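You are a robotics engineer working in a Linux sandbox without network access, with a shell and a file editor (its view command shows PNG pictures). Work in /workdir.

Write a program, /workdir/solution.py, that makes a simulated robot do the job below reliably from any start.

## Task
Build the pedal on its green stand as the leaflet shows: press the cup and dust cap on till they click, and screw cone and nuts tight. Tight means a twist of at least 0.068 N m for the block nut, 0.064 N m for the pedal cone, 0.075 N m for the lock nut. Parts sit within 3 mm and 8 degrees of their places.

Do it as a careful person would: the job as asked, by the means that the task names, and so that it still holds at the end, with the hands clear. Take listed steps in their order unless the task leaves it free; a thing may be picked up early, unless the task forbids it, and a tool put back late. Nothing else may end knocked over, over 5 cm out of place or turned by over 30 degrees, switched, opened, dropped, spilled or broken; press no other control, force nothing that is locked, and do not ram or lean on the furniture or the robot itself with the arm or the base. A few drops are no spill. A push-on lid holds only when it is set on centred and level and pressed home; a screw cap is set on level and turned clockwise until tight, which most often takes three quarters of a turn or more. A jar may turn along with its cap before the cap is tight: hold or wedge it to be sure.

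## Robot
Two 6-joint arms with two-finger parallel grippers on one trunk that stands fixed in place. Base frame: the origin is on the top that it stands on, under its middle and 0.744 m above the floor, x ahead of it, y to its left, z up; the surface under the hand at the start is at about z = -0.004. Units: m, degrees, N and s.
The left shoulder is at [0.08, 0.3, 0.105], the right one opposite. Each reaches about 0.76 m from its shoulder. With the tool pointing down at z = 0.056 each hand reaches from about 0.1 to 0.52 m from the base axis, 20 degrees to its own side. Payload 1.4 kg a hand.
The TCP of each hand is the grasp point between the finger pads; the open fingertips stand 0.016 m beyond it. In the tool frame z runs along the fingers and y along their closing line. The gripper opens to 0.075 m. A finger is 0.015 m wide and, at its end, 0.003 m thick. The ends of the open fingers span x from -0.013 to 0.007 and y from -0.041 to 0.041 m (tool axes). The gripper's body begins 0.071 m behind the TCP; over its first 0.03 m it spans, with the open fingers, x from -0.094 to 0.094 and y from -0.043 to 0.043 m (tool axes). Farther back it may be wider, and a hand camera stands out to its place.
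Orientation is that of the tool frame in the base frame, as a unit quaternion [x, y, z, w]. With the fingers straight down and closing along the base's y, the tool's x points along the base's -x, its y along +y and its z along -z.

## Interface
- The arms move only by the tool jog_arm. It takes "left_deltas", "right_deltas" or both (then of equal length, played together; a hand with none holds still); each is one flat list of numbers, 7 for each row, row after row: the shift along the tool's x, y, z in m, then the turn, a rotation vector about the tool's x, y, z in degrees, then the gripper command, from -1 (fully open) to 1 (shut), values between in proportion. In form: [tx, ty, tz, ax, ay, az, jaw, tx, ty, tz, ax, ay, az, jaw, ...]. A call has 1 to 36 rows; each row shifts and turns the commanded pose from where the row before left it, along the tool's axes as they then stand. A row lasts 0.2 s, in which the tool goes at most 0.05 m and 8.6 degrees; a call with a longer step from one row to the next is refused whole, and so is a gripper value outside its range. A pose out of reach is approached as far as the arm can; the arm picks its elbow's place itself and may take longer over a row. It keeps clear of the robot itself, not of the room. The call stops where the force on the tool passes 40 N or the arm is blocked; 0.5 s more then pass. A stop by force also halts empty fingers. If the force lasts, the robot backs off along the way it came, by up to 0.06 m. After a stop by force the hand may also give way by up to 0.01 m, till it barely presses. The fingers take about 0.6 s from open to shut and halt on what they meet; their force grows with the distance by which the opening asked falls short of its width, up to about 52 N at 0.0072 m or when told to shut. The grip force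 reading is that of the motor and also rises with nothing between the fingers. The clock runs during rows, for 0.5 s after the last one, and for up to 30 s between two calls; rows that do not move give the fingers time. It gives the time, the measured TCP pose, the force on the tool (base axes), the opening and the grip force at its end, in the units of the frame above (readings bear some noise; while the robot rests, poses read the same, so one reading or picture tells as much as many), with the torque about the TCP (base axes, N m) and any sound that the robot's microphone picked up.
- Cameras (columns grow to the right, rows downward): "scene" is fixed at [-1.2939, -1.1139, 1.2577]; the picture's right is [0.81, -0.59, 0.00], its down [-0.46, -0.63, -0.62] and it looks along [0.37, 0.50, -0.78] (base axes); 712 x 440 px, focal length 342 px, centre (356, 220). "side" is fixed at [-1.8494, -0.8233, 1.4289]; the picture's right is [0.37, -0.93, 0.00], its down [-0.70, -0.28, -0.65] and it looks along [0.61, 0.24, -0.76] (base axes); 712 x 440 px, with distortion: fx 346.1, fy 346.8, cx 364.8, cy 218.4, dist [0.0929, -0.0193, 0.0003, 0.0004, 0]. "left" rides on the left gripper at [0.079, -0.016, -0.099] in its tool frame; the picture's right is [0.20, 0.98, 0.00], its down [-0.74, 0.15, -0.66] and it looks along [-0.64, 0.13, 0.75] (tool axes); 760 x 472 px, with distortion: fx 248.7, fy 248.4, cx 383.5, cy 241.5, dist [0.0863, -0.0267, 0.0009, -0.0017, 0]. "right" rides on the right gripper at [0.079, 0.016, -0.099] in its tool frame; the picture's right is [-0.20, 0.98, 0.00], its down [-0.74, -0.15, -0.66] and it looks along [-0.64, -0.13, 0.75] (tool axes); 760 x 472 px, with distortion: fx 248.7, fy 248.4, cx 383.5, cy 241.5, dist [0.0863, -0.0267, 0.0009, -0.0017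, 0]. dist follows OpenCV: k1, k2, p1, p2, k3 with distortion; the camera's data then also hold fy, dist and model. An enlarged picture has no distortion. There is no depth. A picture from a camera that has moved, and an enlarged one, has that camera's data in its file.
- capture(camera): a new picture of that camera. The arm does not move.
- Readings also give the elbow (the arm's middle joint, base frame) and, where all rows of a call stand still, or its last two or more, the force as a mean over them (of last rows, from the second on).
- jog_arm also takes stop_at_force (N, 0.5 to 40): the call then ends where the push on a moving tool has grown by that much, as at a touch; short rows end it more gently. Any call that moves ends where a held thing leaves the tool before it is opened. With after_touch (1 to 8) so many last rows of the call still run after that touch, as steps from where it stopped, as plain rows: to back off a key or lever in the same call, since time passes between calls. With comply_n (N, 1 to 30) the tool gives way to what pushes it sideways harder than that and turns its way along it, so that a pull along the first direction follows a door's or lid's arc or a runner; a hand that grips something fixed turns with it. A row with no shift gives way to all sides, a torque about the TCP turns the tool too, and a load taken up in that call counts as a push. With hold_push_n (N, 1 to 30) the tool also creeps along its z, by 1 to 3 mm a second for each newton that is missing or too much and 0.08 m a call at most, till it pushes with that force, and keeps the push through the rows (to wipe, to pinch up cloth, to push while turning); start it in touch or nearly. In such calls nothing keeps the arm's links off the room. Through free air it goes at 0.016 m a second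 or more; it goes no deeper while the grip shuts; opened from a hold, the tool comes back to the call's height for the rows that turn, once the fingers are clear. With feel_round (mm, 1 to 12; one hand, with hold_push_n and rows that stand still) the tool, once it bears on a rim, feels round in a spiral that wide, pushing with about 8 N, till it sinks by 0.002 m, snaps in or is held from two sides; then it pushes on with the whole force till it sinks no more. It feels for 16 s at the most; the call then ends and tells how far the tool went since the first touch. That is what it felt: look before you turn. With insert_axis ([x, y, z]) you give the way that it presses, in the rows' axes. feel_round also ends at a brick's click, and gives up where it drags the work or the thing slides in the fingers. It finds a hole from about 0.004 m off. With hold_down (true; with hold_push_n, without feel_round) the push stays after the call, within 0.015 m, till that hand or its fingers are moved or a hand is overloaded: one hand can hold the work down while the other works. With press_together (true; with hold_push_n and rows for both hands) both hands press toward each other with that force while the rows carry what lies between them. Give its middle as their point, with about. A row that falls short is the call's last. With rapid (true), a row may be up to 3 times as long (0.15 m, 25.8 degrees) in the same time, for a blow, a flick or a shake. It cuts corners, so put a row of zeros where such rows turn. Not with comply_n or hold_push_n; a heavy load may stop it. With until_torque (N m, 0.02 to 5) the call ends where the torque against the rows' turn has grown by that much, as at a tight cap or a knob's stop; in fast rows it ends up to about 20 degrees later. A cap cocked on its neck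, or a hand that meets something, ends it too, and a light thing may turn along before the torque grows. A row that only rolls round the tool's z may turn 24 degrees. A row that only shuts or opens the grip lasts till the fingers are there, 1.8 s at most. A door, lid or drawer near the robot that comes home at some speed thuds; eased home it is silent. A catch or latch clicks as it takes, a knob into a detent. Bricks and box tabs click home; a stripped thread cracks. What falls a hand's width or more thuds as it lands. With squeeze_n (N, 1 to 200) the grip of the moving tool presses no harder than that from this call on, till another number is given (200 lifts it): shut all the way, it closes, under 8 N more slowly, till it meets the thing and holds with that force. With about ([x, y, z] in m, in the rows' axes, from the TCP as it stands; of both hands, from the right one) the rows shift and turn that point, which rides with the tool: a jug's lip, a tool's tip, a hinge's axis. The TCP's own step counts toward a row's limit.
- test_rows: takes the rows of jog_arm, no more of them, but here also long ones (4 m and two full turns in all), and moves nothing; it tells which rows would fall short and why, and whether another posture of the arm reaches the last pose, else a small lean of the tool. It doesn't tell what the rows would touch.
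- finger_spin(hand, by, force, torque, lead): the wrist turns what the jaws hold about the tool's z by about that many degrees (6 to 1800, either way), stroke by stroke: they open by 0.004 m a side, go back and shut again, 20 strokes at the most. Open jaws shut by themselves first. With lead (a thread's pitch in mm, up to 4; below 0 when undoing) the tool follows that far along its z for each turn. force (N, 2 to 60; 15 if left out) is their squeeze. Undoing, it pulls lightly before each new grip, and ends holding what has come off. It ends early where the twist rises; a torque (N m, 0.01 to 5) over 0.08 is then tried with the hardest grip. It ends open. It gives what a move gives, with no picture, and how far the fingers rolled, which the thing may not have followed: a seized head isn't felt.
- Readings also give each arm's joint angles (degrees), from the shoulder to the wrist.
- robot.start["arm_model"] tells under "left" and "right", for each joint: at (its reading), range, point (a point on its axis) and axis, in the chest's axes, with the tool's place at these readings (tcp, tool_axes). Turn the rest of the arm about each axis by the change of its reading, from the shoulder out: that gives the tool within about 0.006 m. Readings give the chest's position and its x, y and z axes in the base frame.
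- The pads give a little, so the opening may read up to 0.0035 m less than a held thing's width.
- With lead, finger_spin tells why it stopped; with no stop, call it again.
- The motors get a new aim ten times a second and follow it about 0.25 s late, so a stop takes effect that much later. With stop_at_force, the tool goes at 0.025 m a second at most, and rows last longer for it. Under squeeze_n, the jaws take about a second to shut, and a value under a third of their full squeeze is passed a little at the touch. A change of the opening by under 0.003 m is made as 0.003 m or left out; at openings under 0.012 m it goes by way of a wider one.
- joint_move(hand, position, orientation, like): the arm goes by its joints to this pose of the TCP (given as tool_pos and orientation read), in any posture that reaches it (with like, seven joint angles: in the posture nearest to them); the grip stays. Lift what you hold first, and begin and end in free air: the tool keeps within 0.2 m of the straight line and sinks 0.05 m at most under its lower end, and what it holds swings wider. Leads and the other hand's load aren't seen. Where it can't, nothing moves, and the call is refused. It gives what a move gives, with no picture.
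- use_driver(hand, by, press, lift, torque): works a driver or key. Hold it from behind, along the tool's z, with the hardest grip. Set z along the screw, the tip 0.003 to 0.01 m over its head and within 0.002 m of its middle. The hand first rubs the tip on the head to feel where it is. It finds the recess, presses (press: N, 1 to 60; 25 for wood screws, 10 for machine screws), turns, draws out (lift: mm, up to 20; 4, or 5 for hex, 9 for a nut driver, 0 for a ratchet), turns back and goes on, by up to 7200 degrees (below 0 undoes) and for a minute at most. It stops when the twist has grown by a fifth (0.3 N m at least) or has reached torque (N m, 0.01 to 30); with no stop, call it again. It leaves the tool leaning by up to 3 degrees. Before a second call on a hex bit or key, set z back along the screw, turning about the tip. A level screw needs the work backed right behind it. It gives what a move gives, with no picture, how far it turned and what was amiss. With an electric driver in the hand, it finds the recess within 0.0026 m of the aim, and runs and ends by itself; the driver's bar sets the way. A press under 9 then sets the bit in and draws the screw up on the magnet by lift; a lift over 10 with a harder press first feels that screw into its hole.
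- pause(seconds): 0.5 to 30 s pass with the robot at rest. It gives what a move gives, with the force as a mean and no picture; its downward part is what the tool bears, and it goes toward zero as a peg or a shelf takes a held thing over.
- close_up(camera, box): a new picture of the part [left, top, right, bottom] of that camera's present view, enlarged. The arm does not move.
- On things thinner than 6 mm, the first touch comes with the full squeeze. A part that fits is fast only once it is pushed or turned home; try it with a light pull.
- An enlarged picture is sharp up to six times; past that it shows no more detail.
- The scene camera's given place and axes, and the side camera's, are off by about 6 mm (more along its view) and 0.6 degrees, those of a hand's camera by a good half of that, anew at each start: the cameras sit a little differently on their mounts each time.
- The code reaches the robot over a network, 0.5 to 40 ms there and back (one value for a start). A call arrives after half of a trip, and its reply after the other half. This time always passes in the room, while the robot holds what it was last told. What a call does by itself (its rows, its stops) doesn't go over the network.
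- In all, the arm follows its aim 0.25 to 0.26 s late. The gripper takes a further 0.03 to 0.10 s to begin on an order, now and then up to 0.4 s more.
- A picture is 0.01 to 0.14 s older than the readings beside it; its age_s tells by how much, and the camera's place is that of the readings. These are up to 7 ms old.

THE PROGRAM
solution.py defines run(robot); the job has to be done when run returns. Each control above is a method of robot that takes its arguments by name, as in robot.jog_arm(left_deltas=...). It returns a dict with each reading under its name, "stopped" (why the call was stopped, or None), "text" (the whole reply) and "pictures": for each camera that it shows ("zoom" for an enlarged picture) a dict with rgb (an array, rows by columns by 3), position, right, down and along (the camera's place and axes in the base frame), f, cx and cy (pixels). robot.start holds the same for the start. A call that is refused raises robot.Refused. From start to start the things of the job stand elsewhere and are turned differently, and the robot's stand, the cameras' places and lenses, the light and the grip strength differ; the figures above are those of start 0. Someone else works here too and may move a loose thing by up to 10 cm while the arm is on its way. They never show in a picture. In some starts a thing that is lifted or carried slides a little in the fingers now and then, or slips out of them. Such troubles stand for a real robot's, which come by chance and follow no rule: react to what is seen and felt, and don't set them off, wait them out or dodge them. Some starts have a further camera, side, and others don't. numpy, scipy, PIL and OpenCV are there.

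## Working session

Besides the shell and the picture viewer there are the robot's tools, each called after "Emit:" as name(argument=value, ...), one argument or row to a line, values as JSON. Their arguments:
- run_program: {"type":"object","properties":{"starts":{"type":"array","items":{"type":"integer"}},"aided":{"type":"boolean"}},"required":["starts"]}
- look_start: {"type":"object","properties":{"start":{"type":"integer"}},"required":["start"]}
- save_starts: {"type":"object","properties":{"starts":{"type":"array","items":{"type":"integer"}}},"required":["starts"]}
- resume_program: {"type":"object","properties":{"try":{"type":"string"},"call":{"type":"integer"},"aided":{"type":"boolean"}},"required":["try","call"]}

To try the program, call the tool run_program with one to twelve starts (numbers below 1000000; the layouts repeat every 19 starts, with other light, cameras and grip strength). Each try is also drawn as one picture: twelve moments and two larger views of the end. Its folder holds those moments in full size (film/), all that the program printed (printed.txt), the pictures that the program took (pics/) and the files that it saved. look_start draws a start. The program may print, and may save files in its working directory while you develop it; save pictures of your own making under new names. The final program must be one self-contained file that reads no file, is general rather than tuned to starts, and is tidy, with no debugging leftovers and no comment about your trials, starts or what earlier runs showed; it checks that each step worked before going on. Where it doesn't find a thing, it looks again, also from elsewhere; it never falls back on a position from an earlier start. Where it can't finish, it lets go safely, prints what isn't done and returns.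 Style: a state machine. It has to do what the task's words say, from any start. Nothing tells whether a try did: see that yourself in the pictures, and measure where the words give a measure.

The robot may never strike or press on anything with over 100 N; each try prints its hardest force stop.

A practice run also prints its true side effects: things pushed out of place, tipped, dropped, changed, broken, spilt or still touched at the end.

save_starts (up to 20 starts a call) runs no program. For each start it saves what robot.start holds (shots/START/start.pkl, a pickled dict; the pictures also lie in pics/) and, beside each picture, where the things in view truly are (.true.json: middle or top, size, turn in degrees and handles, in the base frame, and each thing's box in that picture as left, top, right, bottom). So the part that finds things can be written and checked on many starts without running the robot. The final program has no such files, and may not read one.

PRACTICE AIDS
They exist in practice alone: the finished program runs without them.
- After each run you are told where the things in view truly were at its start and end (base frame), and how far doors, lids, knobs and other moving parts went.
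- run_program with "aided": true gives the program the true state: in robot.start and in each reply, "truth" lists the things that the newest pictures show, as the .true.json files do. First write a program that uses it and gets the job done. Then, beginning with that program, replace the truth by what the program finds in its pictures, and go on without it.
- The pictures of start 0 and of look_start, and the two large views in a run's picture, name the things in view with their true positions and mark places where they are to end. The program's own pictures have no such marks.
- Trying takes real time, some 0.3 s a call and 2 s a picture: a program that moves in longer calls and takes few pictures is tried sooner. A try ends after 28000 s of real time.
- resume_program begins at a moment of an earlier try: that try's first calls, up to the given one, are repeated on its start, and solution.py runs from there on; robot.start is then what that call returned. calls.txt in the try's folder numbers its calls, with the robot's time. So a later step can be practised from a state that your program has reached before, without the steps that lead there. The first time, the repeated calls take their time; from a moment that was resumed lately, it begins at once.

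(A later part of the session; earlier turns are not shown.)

```bash
cd /workdir && cat src/d_view.py src/e_kin.py src/f_arm.py
```

```text
from c_kit import *


# ---------------------------------------------------------------- pictures

class Camera:
    """A lens at a pose, with the bodies that stand in its way."""

    def __init__(self, picture, frame, blockers=()):
        self.frame = frame
        self.blockers = list(blockers)
        self.focal = np.array([picture["f"], picture.get("fy", picture["f"])], float)
        self.centre = np.array([picture["cx"], picture["cy"]], float) - 0.5
        self.dist = np.array(picture.get("dist", np.zeros(5)), float)
        self.size = np.array(picture["rgb"].shape[1::-1])

    @property
    def eye(self):
        return self.frame[:3, 3]

    def moved(self, frame):
        result = copy.copy(self)
        result.frame, result.blockers = frame @ self.frame, placed(self.blockers, frame)
        return result

    def project(self, points):
        local = apply(inverse(self.frame), np.atleast_2d(points))
        x, y = (local[:, :2] / np.maximum(local[:, 2:], 1e-3)).T
        k1, k2, p1, p2, _ = self.dist
        r2 = np.minimum(x * x + y * y, 3.2)
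        radial = 1 + k1 * r2 + k2 * r2 * r2
        bent = np.c_[x * radial + 2 * p1 * x * y + p2 * (r2 + 2 * x * x),
                     y * radial + 2 * p2 * x * y + p1 * (r2 + 2 * y * y)]
        return np.where((r2 < 3.2)[:, None], bent, np.c_[x, y]) * self.focal + self.centre

    def rays(self, pixels):
        seen = ((np.atleast_2d(pixels) - self.centre) / self.focal).reshape(-1, 1, 2)
        flat = cv2.undistortPoints(seen, np.eye(3), self.dist).reshape(-1, 2)
        return unit(np.c_[flat, np.ones(len(flat))]) @ self.frame[:3, :3].T

    def inside(self, pixels, border=3):
        return ((pixels > border) & (pixels < self.size - 1 - border)).all(axis=1)

    def sees(self, points, border=3):
        return self.inside(self.project(points), border) & ~hidden(points, self.eye, self.blockers, 0.4 * MM)


class View(Camera):
    """One picture and the camera that took it."""
    BINS = 12

    def __init__(self, picture, frame, blockers=()):
        super().__init__(picture, frame, blockers)
        self.rgb = picture["rgb"]
        r, g, b = cv2.split(np.log(cv2.GaussianBlur(self.rgb.astype(np.float32), (0, 0), 0.9) + 25))
        self.tone = cv2.merge([(r + g + b) / 3, 1.2 * (r - b), 1.2 * (g - (r + b) / 2)])
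        self.slope_u = cv2.Sobel(self.tone, cv2.CV_32F, 1, 0, scale=1 / 8)
        self.slope_v = cv2.Sobel(self.tone, cv2.CV_32F, 0, 1, scale=1 / 8)
        strength = np.sqrt((self.slope_u[::4, ::4] ** 2 + self.slope_v[::4, ::4] ** 2).sum(axis=2))
        self.faint = max(0.012, 2.5 * float(np.percentile(strength, 40)))
        self._maps = {}

    def sample(self, image, pixels):
        return cv2.remap(image, pixels.astype(np.float32), None, cv2.INTER_LINEAR, borderMode=cv2.BORDER_REPLICATE)

    def trace(self, points, tangents):
        """Where edge points show, and the edges' normals there."""
        pixels = self.project(points)
        along = unit(self.project(points + 0.1 * MM * tangents) - pixels)
        return pixels, np.c_[-along[:, 1], along[:, 0]]

    def outline(self, bodies):
        points, tangents = visible_edges(bodies, self.eye, self.blockers)
        keep = self.inside(self.project(points))
        return points[keep], tangents[keep]

    def nearest_edges(self, pixels, normals, reach):
        """For each point, how far along its normal the likeliest edge lies, and how clear it is (0 to 1)."""
        steps = np.arange(-np.ceil(reach) - 1, np.ceil(reach) + 2)
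        grid = pixels[:, None] + steps[None, :, None] * normals[:, None]
        su, sv = self.sample(self.slope_u, grid), self.sample(self.slope_v, grid)
        nu, nv = normals[:, 0, None, None], normals[:, 1, None, None]
        across = ((su * nu + sv * nv) ** 2).sum(axis=2)
        along = ((sv * nu - su * nv) ** 2).sum(axis=2)
        clear = (across / (across + 6 * along + self.faint ** 2))[:, 1:-1]
        height = np.sqrt(across)
        before, here, after = height[:, :-2], height[:, 1:-1], height[:, 2:]
        peak = (here >= before) & (here > after)
        offset = steps[1:-1] + np.where(peak, 0.5 * (before - after) / np.minimum(before - 2 * here + after, -1e-9), 0)
        best = np.argmax(peak * clear * here ** 0.3 * np.exp(-0.7 * (offset / reach) ** 2), axis=1)
        rows = np.arange(len(pixels))
        return offset[rows, best], (peak * clear)[rows, best]

    def edge_maps(self, cell):
        """For each edge direction, how clearly such an edge shows near each cell of the picture."""
        if cell not in self._maps:
            uu, vv, uv = ((a * b).sum(axis=2) for a, b in ((self.slope_u, self.slope_u), (self.slope_v, self.slope_v),
                                                           (self.slope_u, self.slope_v)))
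            maps = []
            for angle in np.arange(self.BINS) * np.pi / self.BINS:
                c, s = float(np.cos(angle)), float(np.sin(angle))
                across = c * c * uu + s * s * vv + 2 * c * s * uv
                clear = across / (across + 6 * (uu + vv - across) + 3 * self.faint ** 2)
                clear = cv2.dilate(cv2.blur(clear, (3, 3)), np.ones((cell + 1 | 1,) * 2, np.uint8))
                maps.append(cv2.GaussianBlur(clear, (0, 0), cell / 2)[::cell, ::cell])
            self._maps[cell] = np.array(maps)
        return self._maps[cell]

    def slide(self, bodies, reach, cell, count=1):
        """The best (score, shift in pixels) pairs for the bodies' outline slid over the picture."""
        points, tangents = self.outline(bodies)
        if len(points) < 10:
            return []
        keep = np.linspace(0, len(points) - 1, min(len(points), 220)).astype(int)
        pixels, normals = self.trace(points[keep], tangents[keep])
        span = int(np.ceil(reach / cell))
        maps = np.pad(self.edge_maps(cell), ((0, 0), (span, span + 1), (span, span + 1)), constant_values=0.1)
        bins = np.round(np.arctan2(normals[:, 1], normals[:, 0]) * self.BINS / np.pi).astype(int) % self.BINS
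        weights = np.bincount(bins // 2, minlength=self.BINS)[bins // 2] ** -0.5
        total = np.zeros((2 * span + 1,) * 2, np.float32)
        for (u, v), k, weight in zip(np.round(pixels / cell).astype(int), bins, weights / weights.sum()):
            total += np.float32(weight) * maps[k, v:v + 2 * span + 1, u:u + 2 * span + 1]
        rows, columns = np.nonzero(total >= cv2.dilate(total, np.ones((5, 5), np.uint8)))
        order = np.argsort(-total[rows, columns])[:count]
        return [(float(total[rows[i], columns[i]]), cell * np.array([columns[i] - span, rows[i] - span])) for i in order]


class Fit:
    """A pose found in pictures: score is the share of the outline that shows, info what the pictures tell of it."""

    def __init__(self, frame, score=0.0, info=None):
        self.frame, self.score = frame, score
        self.info = np.zeros((6, 6)) if info is None else info


def fit_edges(views, bodies, frame, covariance, expected=None, reaches=(8, 5, 3, 2)):
    """Moves the bodies' frame until their outline lies on the pictures' edges; covariance is that of expected."""
    expected = frame if expected is None else expected
    prior = np.linalg.inv(covariance + 1e-14 * np.eye(6))
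    info, hits = np.zeros((6, 6)), []
    for reach in reaches:
        back = inverse(frame)
        outlines = [(view, *view.outline(placed(bodies, frame))) for view in views]
        outlines = [(view, apply(back, p), t @ frame[:3, :3]) for view, p, t in outlines if len(p) >= 6]
        if not outlines:
            return Fit(frame)
        for _ in range(2):
            rows, offsets, clears = [], [], []
            for view, own_points, own_tangents in outlines:
                points = apply(frame, own_points)
                pixels, normals = view.trace(points, own_tangents @ frame[:3, :3].T)
                offset, clear = view.nearest_edges(pixels, normals, reach)
                pull = np.stack([((view.project(points + 1e-5 * axis) - pixels) * normals).sum(axis=1) * 1e5
                                 for axis in np.eye(3)], axis=1)
                rows.append(np.c_[pull, np.cross(points - frame[:3, 3], pull)])
                offsets.append(offset)
                clears.append(clear)
            rows, offset, clear = np.vstack(rows), np.concatenate(offsets), np.concatenate(clears)
            drift, step = difference(frame, expected), np.zeros(6)
            trust = min(1.0, 60 / len(offset)) / 0.6 ** 2
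            for width in (reach, 0.6 * reach, 0.4 * reach):
                weight = trust * clear ** 2 / (1 + ((offset - rows @ step) / width) ** 2) ** 2
                info = rows.T @ (rows * weight[:, None])
                step = np.linalg.solve(info + prior, rows.T @ (weight * offset) - prior @ drift)
            hits = clear * np.exp(-0.5 * ((offset - rows @ step) / 1.5) ** 2)
            frame = nudged(frame, step)
    return Fit(frame, float(np.mean(hits)), info)


def swung(view, frame, anchor, shift):
    """The frame turned about the camera so that the point anchor shows shift pixels farther on."""
    before, after = unit(anchor - view.eye), view.rays(view.project(anchor) + shift)[0]
    axis = np.cross(before, after)
    return turned(frame, unit(axis) * np.arcsin(min(1.0, norm(axis))), view.eye)
from d_view import *


# ---------------------------------------------------------------- kinematics

def sweep(change):
    """About how far any part of an arm goes at most when its joints turn by change."""
    return float(np.abs(change) @ (0.45, 0.45, 0.35, 0.22, 0.17, 0.14))


class Linkage:
    """One arm's joints as the robot's model gives them. Angles in radians."""
    JOINTS = [0, 1, 3, 4, 5, 6]
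    BALANCE = np.array([1, 1, 1, 0.25, 0.25, 0.25])

    def __init__(self, start, side):
        model = start["arm_model"][side]
        chest = pose(start["chest position"], Rotation.from_matrix(np.transpose(start["chest axes"])).as_matrix())
        self.rest = np.array(model["at"])[self.JOINTS] * DEG
        self.limits = np.array(model["range"])[self.JOINTS] * DEG
        self.points = apply(chest, np.array(model["point"])[self.JOINTS])
        self.axes = unit(np.array(model["axis"])[self.JOINTS]) @ chest[:3, :3].T
        self.tool = chest @ pose(model["tcp"], Rotation.from_matrix(np.transpose(model["tool_axes"])).as_matrix())

    def chain(self, angles):
        """The tool's pose, a point on each joint's axis, and how each link has turned from its rest."""
        turns, points, shift = [np.eye(3)], np.empty((6, 3)), np.zeros(3)
        for i in range(6):
            points[i] = turns[i] @ self.points[i] + shift
            turns.append(turns[i] @ rotation(self.axes[i] * (angles[i] - self.rest[i])))
            shift = points[i] - turns[-1] @ self.points[i]
        return pose(shift, turns[-1]) @ self.tool, points, np.array(turns)

    def forward(self, angles):
        return self.chain(angles)[0]

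    def jacobian(self, angles):
        tool, points, turns = self.chain(angles)
        axes = np.einsum("ijk,ik->ij", turns[:6], self.axes)
        return tool, np.vstack([np.cross(axes, tool[:3, 3] - points).T, axes.T])

    def solve(self, goal, seed):
        """Joint angles near seed for a tool pose, whatever the joints' limits; None if the arm is too short."""
        angles = np.array(seed, float)
        for _ in range(25):
            tool, jacobian = self.jacobian(angles)
            error, jacobian = difference(goal, tool) * self.BALANCE, jacobian * self.BALANCE[:, None]
            if norm(error) < 1e-5:
                return angles
            step = np.linalg.solve(jacobian.T @ jacobian + 1e-5 * np.eye(6), jacobian.T @ error)
            angles += step * min(1.0, 0.5 / np.abs(step).max())
        return None

    def margin(self, angles):
        if angles is None:
            return -np.pi
        return float(min((angles - self.limits[:, 0]).min(), (self.limits[:, 1] - angles).min()))

    def read(self, reply, side):
        """The motors' angles, from the joint readings and the finer reading of the tool's pose together."""
        angles = np.array(reply[side + "_joint angles"])[self.JOINTS] * DEG
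        told = pose(reply[side + "_tool_pos"], Rotation.from_quat(reply[side + "_orientation"]).as_matrix())
        tool, jacobian = self.jacobian(angles)
        weight = np.repeat([1 / (0.1 * MM), 1 / (0.06 * DEG)], 3)
        jacobian = jacobian * weight[:, None]
        return angles + np.linalg.solve(jacobian.T @ jacobian + np.eye(6) / (0.06 * DEG) ** 2,
                                        jacobian.T @ (weight * difference(told, tool)))

    def bent(self, flaws, frame=HERE):
        """A copy that stands at frame and is nudged by one row of flaws at each joint and at the tool."""
        result = copy.deepcopy(self)
        for i, pivot in enumerate([*self.points, self.tool[:3, 3]]):
            frame = frame @ nudged(pose(pivot), flaws[i]) @ pose(-pivot)
            if i < 6:
                result.points[i], result.axes[i] = apply(frame, pivot), frame[:3, :3] @ self.axes[i]
        result.tool = frame @ self.tool
        return result

    def likely_flaws(self):
        """The covariance of the flaws of a light arm."""
        blocks = [spread(20 * MM, np.array([1.5, 1.5, 4]) * DEG)]
        for link, axis in zip(np.diff(self.points, axis=0), self.axes[1:]):
            blocks.append(spread(0.5 * MM, 0.6 * DEG) + block_diag(np.outer(link, link) * 0.02 ** 2,
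                                                                   np.outer(axis, axis) * (2.2 * DEG) ** 2))
        return block_diag(*blocks, spread(3 * MM, 0.5 * DEG))

    def calibrated(self, sightings):
        """The bent copy that best explains the sightings: (motor angles, true tool pose, its covariance)."""
        prior, flaws = np.linalg.inv(self.likely_flaws()), np.zeros((7, 6))
        for _ in range(5):
            linkage, normal, pull = self.bent(flaws), prior.copy(), -prior @ flaws.ravel()
            for angles, seen, covariance in sightings:
                tool, points, turns = linkage.chain(angles)
                rows = np.hstack([lever(tool[:3, 3] - pivot) @ np.kron(np.eye(2), turn)
                                  for pivot, turn in zip([*points, tool[:3, 3]], turns)])
                weighted = np.linalg.solve(covariance, rows).T
                normal += weighted @ rows
                pull += weighted @ difference(seen, tool)
            flaws = flaws + np.linalg.solve(normal, pull).reshape(7, 6)
        return self.bent(flaws)
from e_kin import *


# ---------------------------------------------------------------- one arm

class Setback(Exception):
    """A step that did not work out and may be tried again."""


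class Arm:
    """Moves one arm to true poses, in spite of its friction and of the flaws in its readings."""
    WIDEST = 75 * MM
    HIGH = np.array([0, -20, 80, 85, 90, 0]) * DEG
    PARKED = np.array([18, -20, 80, 85, 90, 0]) * DEG
    STEP_SCATTER = np.array([0.12, 0.25, 0.25, 0.15, 0.15, 0.15]) * DEG
    SLACK = spread(0.7 * MM, 0.12 * DEG)
    LIMIT_MARGIN = 2.5 * DEG

    def __init__(self, robot, side):
        self.robot, self.side = robot, side
        self.outward = 1 if side == "left" else -1
        self.told = self.drawn = self.real = Linkage(robot.start, side)
        self.sightings = []
        self.slack = np.zeros(6)
        self.lag = np.outer([-1, 1], [0.35, 0.6, 0.8, 0.9, 0.65, 0.65]) * DEG
        self.opening = self.WIDEST
        self.part = None
        self._take(robot.start)
        self.aim, self.adrift = self.angles, True
        self.lens = robot.start["pictures"][side]
        axes = Rotation.from_matrix(np.transpose([self.lens[k] for k in ("right", "down", "along")])).as_matrix()
        self.mount = pose(np.array([79, -16 * self.outward, -99]) * MM, self.hand[:3, :3].T @ axes)
        self.links = [Shape(50).lathe([(radius, -radius), (radius, norm(link) / MM + radius)])
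                      for radius, link in zip(LINK_RADII, np.diff(self.told.points[1:5], axis=0))]

    def _take(self, reply):
        self.reply = reply
        self.angles = self.told.read(reply, self.side)
        self.width = reply[self.side + "_gripper_width"]

    # where it is

    @property
    def hand(self):
        return nudged(self.real.forward(self.angles), self.slack)

    @property
    def foot(self):
        return self.real.points[0]

    def reach(self, hand, seed=None):
        """The motor angles for a true pose of the hand, or None."""
        if seed is None:
            seed = np.array([0, 20, 85, 45, 90, 0]) * DEG
            wrist = apply(hand, np.array([-44, 0, -166]) * MM)
            seed[0] = wrap(heading(self.real.forward(seed)[:3, 3] - self.foot) - heading(wrist - self.foot))
            seed[5] = -heading(self.real.forward(seed)[:3, :3].T @ hand[:3, 0])
        angles = self.real.solve(nudged(hand, -self.slack), seed)
        return angles if self.real.margin(angles) > self.LIMIT_MARGIN else None

    def hand_bodies(self, hand, width):
        fingers = [(shape, hand @ pose(EY * side * width / 2)) for side, shape in FINGERS.items()]
        return [*fingers, (PALM, hand), (CAMERA_CASE, hand @ self.mount)]

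    def load(self, hand):
        return [(self.part.shape, hand @ self.part.frame)] if self.part else []

    def link_bodies(self, angles):
        points = self.real.chain(angles)[1]
        return [(shape, pose(a, upright(b - a))) for shape, a, b in zip(self.links, points[1:], points[2:])]

    def bodies(self):
        return self.hand_bodies(self.hand, self.width) + self.load(self.hand) + self.link_bodies(self.angles)

    def learn(self, angles, camera, information):
        """Takes in where the camera truly is at these motor angles; information is that of its pose."""
        to_hand = lever((camera @ inverse(self.mount))[:3, 3] - camera[:3, 3])
        covariance = to_hand @ np.linalg.inv(information + np.eye(6)) @ to_hand.T + self.SLACK
        self.sightings.append((angles, camera, covariance))
        self.recalibrate()

    def recalibrate(self):
        self.real = self.drawn.calibrated([(angles, camera @ inverse(self.mount), covariance)
                                           for angles, camera, covariance in self.sightings])
        self.slack = np.zeros(6)

    # moving

    def command(self, aims, openings=None, **options):
        """Sends the motors through aims, a row or more for each. Tells why the call stopped early, if it did."""
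        rows, most = [], np.array([48 * MM, 8.3 * DEG]) * (3 if options.get("rapid") else 1)
        for aim, opening in zip(aims, [self.opening] * len(aims) if openings is None else openings):
            aim = np.clip(aim, self.told.limits[:, 0] + 0.5 * DEG, self.told.limits[:, 1] - 0.5 * DEG)
            for count in itertools.count(1):
                frames = [self.told.forward(angles) for angles in np.linspace(self.aim, aim, count + 1)]
                steps = np.array([difference(inverse(a) @ b, HERE) for a, b in zip(frames, frames[1:])])
                if (np.linalg.norm(steps.reshape(-1, 2, 3), axis=2) < most).all():
                    break
            jaw = np.clip(1 - 2 * opening / self.WIDEST, -1, 1)
            rows += [[*step[:3], *step[3:] / DEG, jaw] for step in steps]
            self.aim, self.opening = aim, opening
        for first in range(0, len(rows), 36):
            deltas = {self.side + "_deltas": np.ravel(rows[first:first + 36]).tolist()}
            self._take(self.robot.jog_arm(**deltas, **options))
            if self.reply["stopped"]:
                self.aim, self.adrift = self.angles, True
                return self.reply["stopped"]
        return None

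    def leading(self, path):
        """Aims that lead each joint along path by the lag that its friction causes, and each joint's last way."""
        aims, way = [], np.zeros(6)
        for before, angles in zip([self.angles, *path], path):
            way = np.clip(way + (angles - before) / (0.04 * DEG), -1, 1)
            aims.append(angles + (self.lag[0] * (1 - way) + self.lag[1] * (1 + way)) / 2)
        return aims, way

    def drive(self, path, free=True):
        """Goes through the motor angles of path; in free air it learns the joints' lag from where it ends."""
        aims, way = self.leading(path)
        stopped = self.command([*aims, aims[-1]])
        if stopped:
            raise Setback(f"the {self.side} arm was stopped: {stopped}")
        lag = self.aim - self.angles
        for joint in np.nonzero(free & (np.abs(way) == 1) & (np.abs(lag) < 2.2 * DEG))[0]:
            row = int(way[joint] > 0)
            self.lag[row, joint] += np.clip(0.2 * (lag[joint] - self.lag[row, joint]), -0.07 * DEG, 0.07 * DEG)

    def line(self, start, end, seed, pace):
        """Motor angles that take the hand straight from start to end by pace a row, or None."""
        twist, path = difference(end, start), []
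        count = int(max(norm(twist[:3]), 0.15 * norm(twist[3:])) / pace) + 1
        for k in range(1, count + 1):
            path.append(self.reach(nudged(start, twist * k / count), path[-1] if path else seed))
            if path[-1] is None:
                return None
        return path

    def glide(self, hand, pace=10 * MM, free=True):
        path = self.line(self.hand, hand, self.angles, pace)
        if path is None:
            raise Setback(f"the {self.side} arm cannot reach")
        self.drive(path, free)

    def nudge(self, hand, point, weights, free=True):
        """One small move toward a pose, by those joints that spoil least with their scatter at the point."""
        carry = weights[:, None] * lever(point - self.hand[:3, 3])
        error, effects = carry @ difference(hand, self.hand), carry @ self.real.jacobian(self.angles)[1]
        choices = []
        for used in itertools.product((0, 1), repeat=6):
            columns = effects * used
            step = np.linalg.solve(columns.T @ columns + 1e-5 * np.eye(6), columns.T @ error)
            if any(used):
                choices.append((norm(columns @ step - error) ** 2 + norm(columns * self.STEP_SCATTER) ** 2, step))
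        self.drive([self.angles + min(choices, key=lambda choice: choice[0])[1]], free)

    def miss(self, hand, point, weights):
        return norm(weights * (lever(point - self.hand[:3, 3]) @ difference(hand, self.hand)))

    def settle(self, hand, point, weights, tolerance, tries=6):
        for _ in range(tries):
            if self.miss(hand, point, weights) < tolerance:
                break
            self.nudge(hand, point, weights)

    def take_bearings(self):
        """In free air, makes the robot's commanded pose agree with the aim that is kept here."""
        frame = self.told.forward(self.aim)
        self._take(self.robot.joint_move(hand=self.side, position=frame[:3, 3].tolist(),
                                         orientation=Rotation.from_matrix(frame[:3, :3]).as_quat().tolist(),
                                         like=np.insert(self.aim / DEG, 2, 0).tolist()))
        self.adrift = False

    def set_opening(self, opening, **options):
        self.command([self.aim] * 2, [opening] * 2, **options)

    # seeing

    def camera(self, hand=None, blockers=()):
        hand = self.hand if hand is None else hand
        return Camera(self.lens, hand @ self.mount, [*self.hand_bodies(hand, self.width)[:3], *blockers])

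    def look(self, points=None, blockers=(), border=12):
        """A picture, enlarged around the points if any are given."""
        camera = self.camera(blockers=blockers)
        if points is None:
            return View(self.robot.capture(camera=self.side)["pictures"][self.side], camera.frame, camera.blockers)
        pixels = np.clip(camera.project(points), 0, camera.size)
        low, high = pixels.min(axis=0), pixels.max(axis=0)
        size = camera.size * np.clip(((high - low + 2 * border) / camera.size).max(), 1 / 6, 0.7)
        corner = np.clip((low + high - size) / 2, 0, camera.size - size)
        reply = self.robot.close_up(camera=self.side, box=[int(v) for v in (*corner, *(corner + size))])
        return View(reply["pictures"]["zoom"], camera.frame, camera.blockers)
```

```bash
cd /workdir && cat src/g_find.py src/h_cell.py
```

```text
from f_arm import *


# ---------------------------------------------------------------- finding things in pictures

def on_level(view, pixels, height):
    """Where the rays through the pixels come down to a height; far away for those that do not."""
    rays = view.rays(pixels)
    return view.eye + rays * (height - view.eye[2]) / np.minimum(rays[:, 2:], -0.01)


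def camera_doubt(view, frame, shift, turn):
    """The covariance that a doubt about the camera's pose gives to a frame in its view."""
    carry = lever(frame[:3, 3] - view.eye)
    return carry @ spread(shift, turn) @ carry.T


def best_fit(view, bodies, guesses, reach, doubt, tries=3, middle=None):
    """Slides each guessed frame over the picture by up to reach pixels, and fits the likeliest places."""
    middle = bodies[0][0].middle if middle is None else middle
    pixels = max(shape.radius for shape, _ in bodies) * view.focal[0] / norm(apply(guesses[0], middle) - view.eye)
    cell = int(np.clip(round(pixels / 35), 2, 4))
    places = [(score, guess, swung(view, guess, apply(guess, middle), shift)) for guess in guesses
              for score, shift in view.slide(placed(bodies, guess), reach, cell, tries)]
    places.sort(key=lambda place: -place[0])
    fits = [fit_edges([view], bodies, frame, doubt(guess), guess, (2.5 * cell, 2 * cell, 4, 3, 2))
            for _, guess, frame in places[:tries]]
    return max(fits, key=lambda fit: fit.score, default=Fit(guesses[0]))


def find_stand(view):
    """The best fit of the stand to the greenest patches of a picture whose camera is placed in the base frame."""
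    green = cv2.medianBlur(view.tone[..., 2] - 0.3 * view.tone[..., 1], 5)
    usual, most = np.percentile(green, [80, 99.9])
    best = Fit(HERE)
    for share in (0.5, 0.7, 0.3):
        mask = (green > usual + share * (most - usual)).astype(np.uint8)
        mask = cv2.morphologyEx(mask, cv2.MORPH_CLOSE, np.ones((7, 7), np.uint8))
        _, _, stats, centres = cv2.connectedComponentsWithStats(mask)
        for area, centre in zip(stats[1:, cv2.CC_STAT_AREA], centres[1:]):
            spot = on_level(view, centre, 25 * MM)[0]
            distance = norm(spot - view.eye)
            if norm(spot) < 0.7 and 0.0015 < area * (distance / view.focal[0]) ** 2 < 0.06 and best.score < 0.55:
                guesses = [pose(view.eye + scale * (spot - view.eye) - 20 * MM * EZ, rotation(EZ * yaw * DEG))
                           for scale in (0.86, 0.93, 1, 1.07, 1.15) for yaw in range(0, 180, 12)]
                fit = best_fit(view, [(STAND, HERE)], guesses, 24, lambda f: camera_doubt(view, f, 40 * MM, 8 * DEG), 8)
                if fit.score > best.score and view.sees(apply(fit.frame, STAND.points)).mean() > 0.6:
                    best = fit
    return best


def find_leaflet(views):
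    """The best fit of the leaflet's bright sheet on either long side of the board."""
    low, high = LEAFLET_SHEET * MM
    share = np.linspace(-0.9, 0.9, 8)
    across, up = np.r_[share, share, [-1] * 8, [1] * 8], np.r_[[-1] * 8, [1] * 8, share, share]
    rims = [np.c_[across * 0.21 * scale, (low + high + np.outer(up * scale, high - low)) / 2] for scale in (0.94, 1.06)]
    depths = np.arange(0.17, 0.35, 0.008)
    spots = np.array(list(itertools.product(np.arange(-0.3, 0.3, 0.008), [*depths, *-depths], [TABLE_LEVEL])))
    guesses = []
    for side, yaw in itertools.product((-1, 1), np.arange(-24, 25, 3) * DEG):
        axes, places = rotation(EZ * (yaw + (side < 0) * np.pi)), spots[spots[:, 1] * side > 0]
        contrast = np.zeros(len(places))
        for view in views:
            inner, outer = (view.project((places[:, None] + rim @ axes.T).reshape(-1, 3)) for rim in rims)
            shown = (view.inside(inner) & view.inside(outer)).reshape(len(places), -1)
            inner, outer = (view.sample(view.tone[..., 0], p.reshape(len(places), -1, 2)) for p in (inner, outer))
            contrast += (np.clip(inner - outer, -0.4, 0.4) * shown).sum(axis=1)
        guesses.append((contrast.max(), pose(places[contrast.argmax()], axes)))
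    frame = max(guesses, key=lambda guess: guess[0])[1]
    return fit_edges(views, [(LEAFLET, HERE)], frame, spread(np.array([15, 15, 2]) * MM, np.array([0.3, 0.3, 4]) * DEG))


def find_mount(arm):
    """Where the camera sits on the hand, from its pictures of the fingers at several openings."""
    normal, pull, count = np.linalg.inv(spread(4 * MM, 0.05 * DEG)), np.zeros(6), 0
    for opening in np.array([16, 30, 48, 75]) * MM:
        arm.set_opening(opening)
        hand, fingers = arm.hand, arm.hand_bodies(HERE, arm.width)[:2]
        view = arm.look(np.vstack([apply(hand @ own, shape.points) for shape, own in fingers]), border=8)
        view.frame, view.blockers = arm.mount, []
        guesses = [pose(along * MM * arm.mount[:3, 2]) for along in (-6, -3, 0, 3, 6)]
        guesses = [pose(guess[:3, 3] + swung(view, HERE, np.zeros(3), shift)[:3, 3]) for guess in guesses
                   for _, shift in view.slide(placed(fingers, guess), 0.08 * view.focal[0], 3)]
        fit = max((fit_edges([view], fingers, guess, spread(20 * MM, 0.05 * DEG), HERE, (12, 8, 5, 3, 2))
                   for guess in guesses), key=lambda fit: fit.score)
        trace("  mount", opening, round(fit.score, 2), (fit.frame[:3, 3] / MM).round(2))  # DEV
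        if fit.score > 0.45:
            normal, pull, count = normal + fit.info, pull + fit.info @ difference(fit.frame, HERE), count + 1
    return inverse(nudged(HERE, np.linalg.solve(normal, pull))) @ arm.mount if count > 1 else None
from g_find import *


# ---------------------------------------------------------------- the workplace

class Cell:
    """Both arms and all that they must keep clear of. Poses are in the board's frame, whose origin is under the stand."""
    BERTH = 20 * MM
    POSTURE_RANGE = (-25, -30, 40, 10, 45, -100), (100, 60, 140, 85, 135, 100)

    def __init__(self, robot):
        self.arms = [Arm(robot, "left"), Arm(robot, "right")]
        self.base = None
        self.fixtures = [(TABLE, HERE), (BOARD, HERE), (STAND, HERE)]
        self.parts = []
        self.random = np.random.default_rng(0)
        self.postures = self.random.uniform(*self.POSTURE_RANGE, (12000, 6)) * DEG
        self._cameras = {}

    def other(self, arm):
        return self.arms[arm is self.arms[0]]

    def things(self, without=()):
        return self.fixtures + [(part.shape, part.frame) for part in self.parts
                                if part.frame is not None and part.holder is None and part not in without]

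    def room(self, arm, angles, enough, also=()):
        """The room, up to enough, that an arm has to the known things, and over the height of any loose thing."""
        frame, links = arm.real.forward(angles), arm.link_bodies(angles)
        hand = arm.hand_bodies(frame, arm.width) + arm.load(frame)
        obstacles = [*self.things(), *self.other(arm).bodies(), *also]
        return np.array([clearance(hand, [*obstacles, links[0]], 2 * clearance(links, obstacles, enough / 2)),
                         clearance(hand, [(CLUTTER, HERE)], enough)])

    def passable(self, arm, route):
        ends = [(angles, self.room(arm, angles, self.BERTH)) for angles in (route[0], route[-1])]
        for start, end in zip(route, route[1:]):
            between = np.linspace(start, end, int(sweep(end - start) / (15 * MM)) + 2)[1:]
            for angles in self.random.permutation(between):
                needed = np.min([room - 2 * MM + 0.06 * sweep(angles - at) for at, room in ends], axis=0)
                if (self.room(arm, angles, self.BERTH) < np.minimum(needed, self.BERTH)).any():
                    return False
        return True

    def routes(self, arm, goal):
        """Ways through joint space from where the arm is to goal, the shorter ones first."""
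        def raised(angles, share):
            return angles + share * np.r_[0, (arm.HIGH - angles)[1:]]

        for first, second in ((0, 0), (0.25, 0), (0, 0.25), (0.25, 0.25), (0.6, 0.25), (0.25, 0.6), (0.6, 0.6), (1, 1)):
            yield [arm.angles, raised(arm.angles, first), raised(goal, second), goal]
        for _ in range(150):
            stops = [raised(end, self.random.random()) + self.random.normal(0, 10 * DEG, 6) for end in (arm.angles, goal)]
            if all(arm.real.margin(angles) > arm.LIMIT_MARGIN for angles in stops):
                yield [arm.angles, *stops, goal]

    def go_to_any(self, arm, goals):
        """Takes the arm to the first of a few goals to which there is a free way, and tells whether there was one."""
        for goal in itertools.islice(goals, 6):
            for route in self.routes(arm, goal):
                if self.passable(arm, route):
                    if arm.adrift:
                        arm.take_bearings()
                    arm.slack = np.zeros(6)
                    arm.drive([angles for start, end in zip(route, route[1:])
                               for angles in np.linspace(start, end, int(sweep(end - start) / (45 * MM)) + 2)[1:]])
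                    return True
        return False

    def travel(self, arm, goal):
        if not self.go_to_any(arm, [goal]):
            raise Setback(f"the {arm.side} arm has no free way")

    def viewpoints(self, arm, points, cost, blockers, berth=1.5 * BERTH, also=()):
        """Free postures from which the arm's camera sees the points, by the cost of the camera's offset from them."""
        if arm not in self._cameras:
            self._cameras[arm] = np.array([arm.real.forward(angles) @ arm.mount for angles in self.postures])
        cameras = self._cameras[arm]
        offsets = cameras[:, :3, 3] - np.mean(points, axis=0)
        x, y, z = np.einsum("ijk,ij->ki", cameras[:, :3, :3], -offsets)
        ahead = np.nonzero((np.abs(x) < 0.75 * z) & (y > -0.7 * z) & (y < 0.1 * z))[0]
        for angles in self.postures[ahead[np.argsort(cost(offsets[ahead], self.postures[ahead]))]]:
            if arm.camera(arm.real.forward(angles), blockers).sees(points, 15).all() \
                    and self.room(arm, angles, berth, also).min() >= berth:
                yield angles

    def look(self, arm, points=None, without=(), **options):
        """A picture in which all but the shapes and parts in without count as standing in the way."""
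        blockers = [body for body in self.things(without) + self.other(arm).bodies() if body[0] not in without]
        return arm.look(points, blockers, **options)

    # getting to know the place

    def raise_arms(self):
        for arm in self.arms:
            if arm.command([np.r_[max(arm.angles[0], 0), arm.HIGH[1:]]]):
                raise Setback(f"the {arm.side} arm cannot rise")
            arm.take_bearings()

    def glances(self, arm):
        """Pictures from high up, turning farther toward the middle each time."""
        for swing, roll in ((15, -45), (40, 0), (45, -40), (70, 0), (10, 0)):
            arm.drive([arm.HIGH + np.array([swing, 0, 0, 0, 0, roll]) * DEG])
            yield arm.look()

    def find_board(self):
        """Sets the board's frame, with y toward the leaflet, and places both arms in it."""
        half_turn, board = pose(axes=rotation(EZ * np.pi)), None
        for arm in self.arms:
            seen = []
            for view in self.glances(arm):
                fit = find_stand(view)
                if fit.score > 0.48:
                    stand = fit_edges([view], [(STAND, HERE), (BOARD, HERE)], fit.frame, spread(20 * MM, 6 * DEG)).frame
                    board = levelled(stand) if board is None else board
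                    stand = stand if stand[:3, 0] @ board[:3, 0] > 0 else stand @ half_turn
                    seen.append((arm.angles, view.moved(inverse(stand))))
                if len(seen) == 2:
                    break
            if not seen:
                raise Setback(f"the {arm.side} camera does not find the stand")
            if arm is self.arms[0]:
                leaflet = find_leaflet([view for _, view in seen])
                if leaflet.score < 0.4:
                    raise Setback("the leaflet is not found")
                turn = HERE if leaflet.frame[1, 3] > 0 else half_turn
                board, seen = board @ turn, [(angles, view.moved(turn)) for angles, view in seen]
                self.base = inverse(board)
                self.fixtures[3:] = [(LEAFLET, turn @ leaflet.frame), (WALL, HERE), (POLE, self.base)]
            arm.drawn, arm.sightings = arm.told.bent(np.zeros((7, 6)), self.base), []
            for angles, view in seen:
                arm.learn(angles, view.frame, np.linalg.inv(spread(3 * MM, 0.4 * DEG)))
            arm.drive([arm.PARKED])

    def sight_stand(self, arm, reach):
        """Lets the arm learn from a picture of the stand, which may show up to the angle reach off its place."""
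        view = self.look(arm, STAND.corners, [STAND, BOARD, TABLE], border=reach * arm.lens["f"])
        guesses = [turned(HERE, unit(STAND.middle - view.eye) * roll, STAND.middle) for roll in np.linspace(-reach, reach, 5)]
        fit = best_fit(view, [(STAND, HERE)], guesses, reach * view.focal[0], lambda f: spread(50 * MM, 20 * DEG))
        if fit.score > 0.48:
            carry = lever(-view.eye)
            trace("  sight", arm.side, round(fit.score, 2), (difference(inverse(fit.frame) @ arm.hand, arm.hand) / np.repeat([MM, DEG], 3)).round(1))  # DEV
            arm.learn(arm.angles, inverse(fit.frame) @ view.frame, carry.T @ fit.info @ carry)

    def calibrate(self, arm):
        """Views the stand from postures that differ as much as they can."""
        def cost(offsets, postures):
            novelty = np.min([np.linalg.norm(postures - angles, axis=1) for angles, _, _ in arm.sightings], axis=0)
            away = np.linalg.norm(postures - arm.angles, axis=1)
            return 8 * np.abs(np.linalg.norm(offsets, axis=1) - distance) - np.minimum(novelty, 1.2) + 0.35 * away

        points = np.array([(0, 0, 165), (55, 40, 19), (55, -40, 19), (-55, 40, 19), (-55, -40, 19)]) * MM
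        for distance in np.r_[0.36, 0.33, 0.3, [0.25] * 8]:
            berth = self.BERTH * np.interp(len(arm.sightings), (2, 6), (3.5, 1.5))
            if self.go_to_any(arm, self.viewpoints(arm, points, cost, self.fixtures[3:] + self.other(arm).bodies(), berth)):
                self.sight_stand(arm, np.interp(len(arm.sightings), (2, 6), (7, 3)) * DEG)
        mount = find_mount(arm)
        if len(arm.sightings) < 9 or mount is None:
            raise Setback(f"the {arm.side} arm's camera has not seen enough")
        arm.mount = mount
        arm.recalibrate()
        del self._cameras[arm]

    def park(self, arm):
        if sweep(arm.angles - arm.PARKED) > 50 * MM:
            self.travel(arm, arm.PARKED)
```

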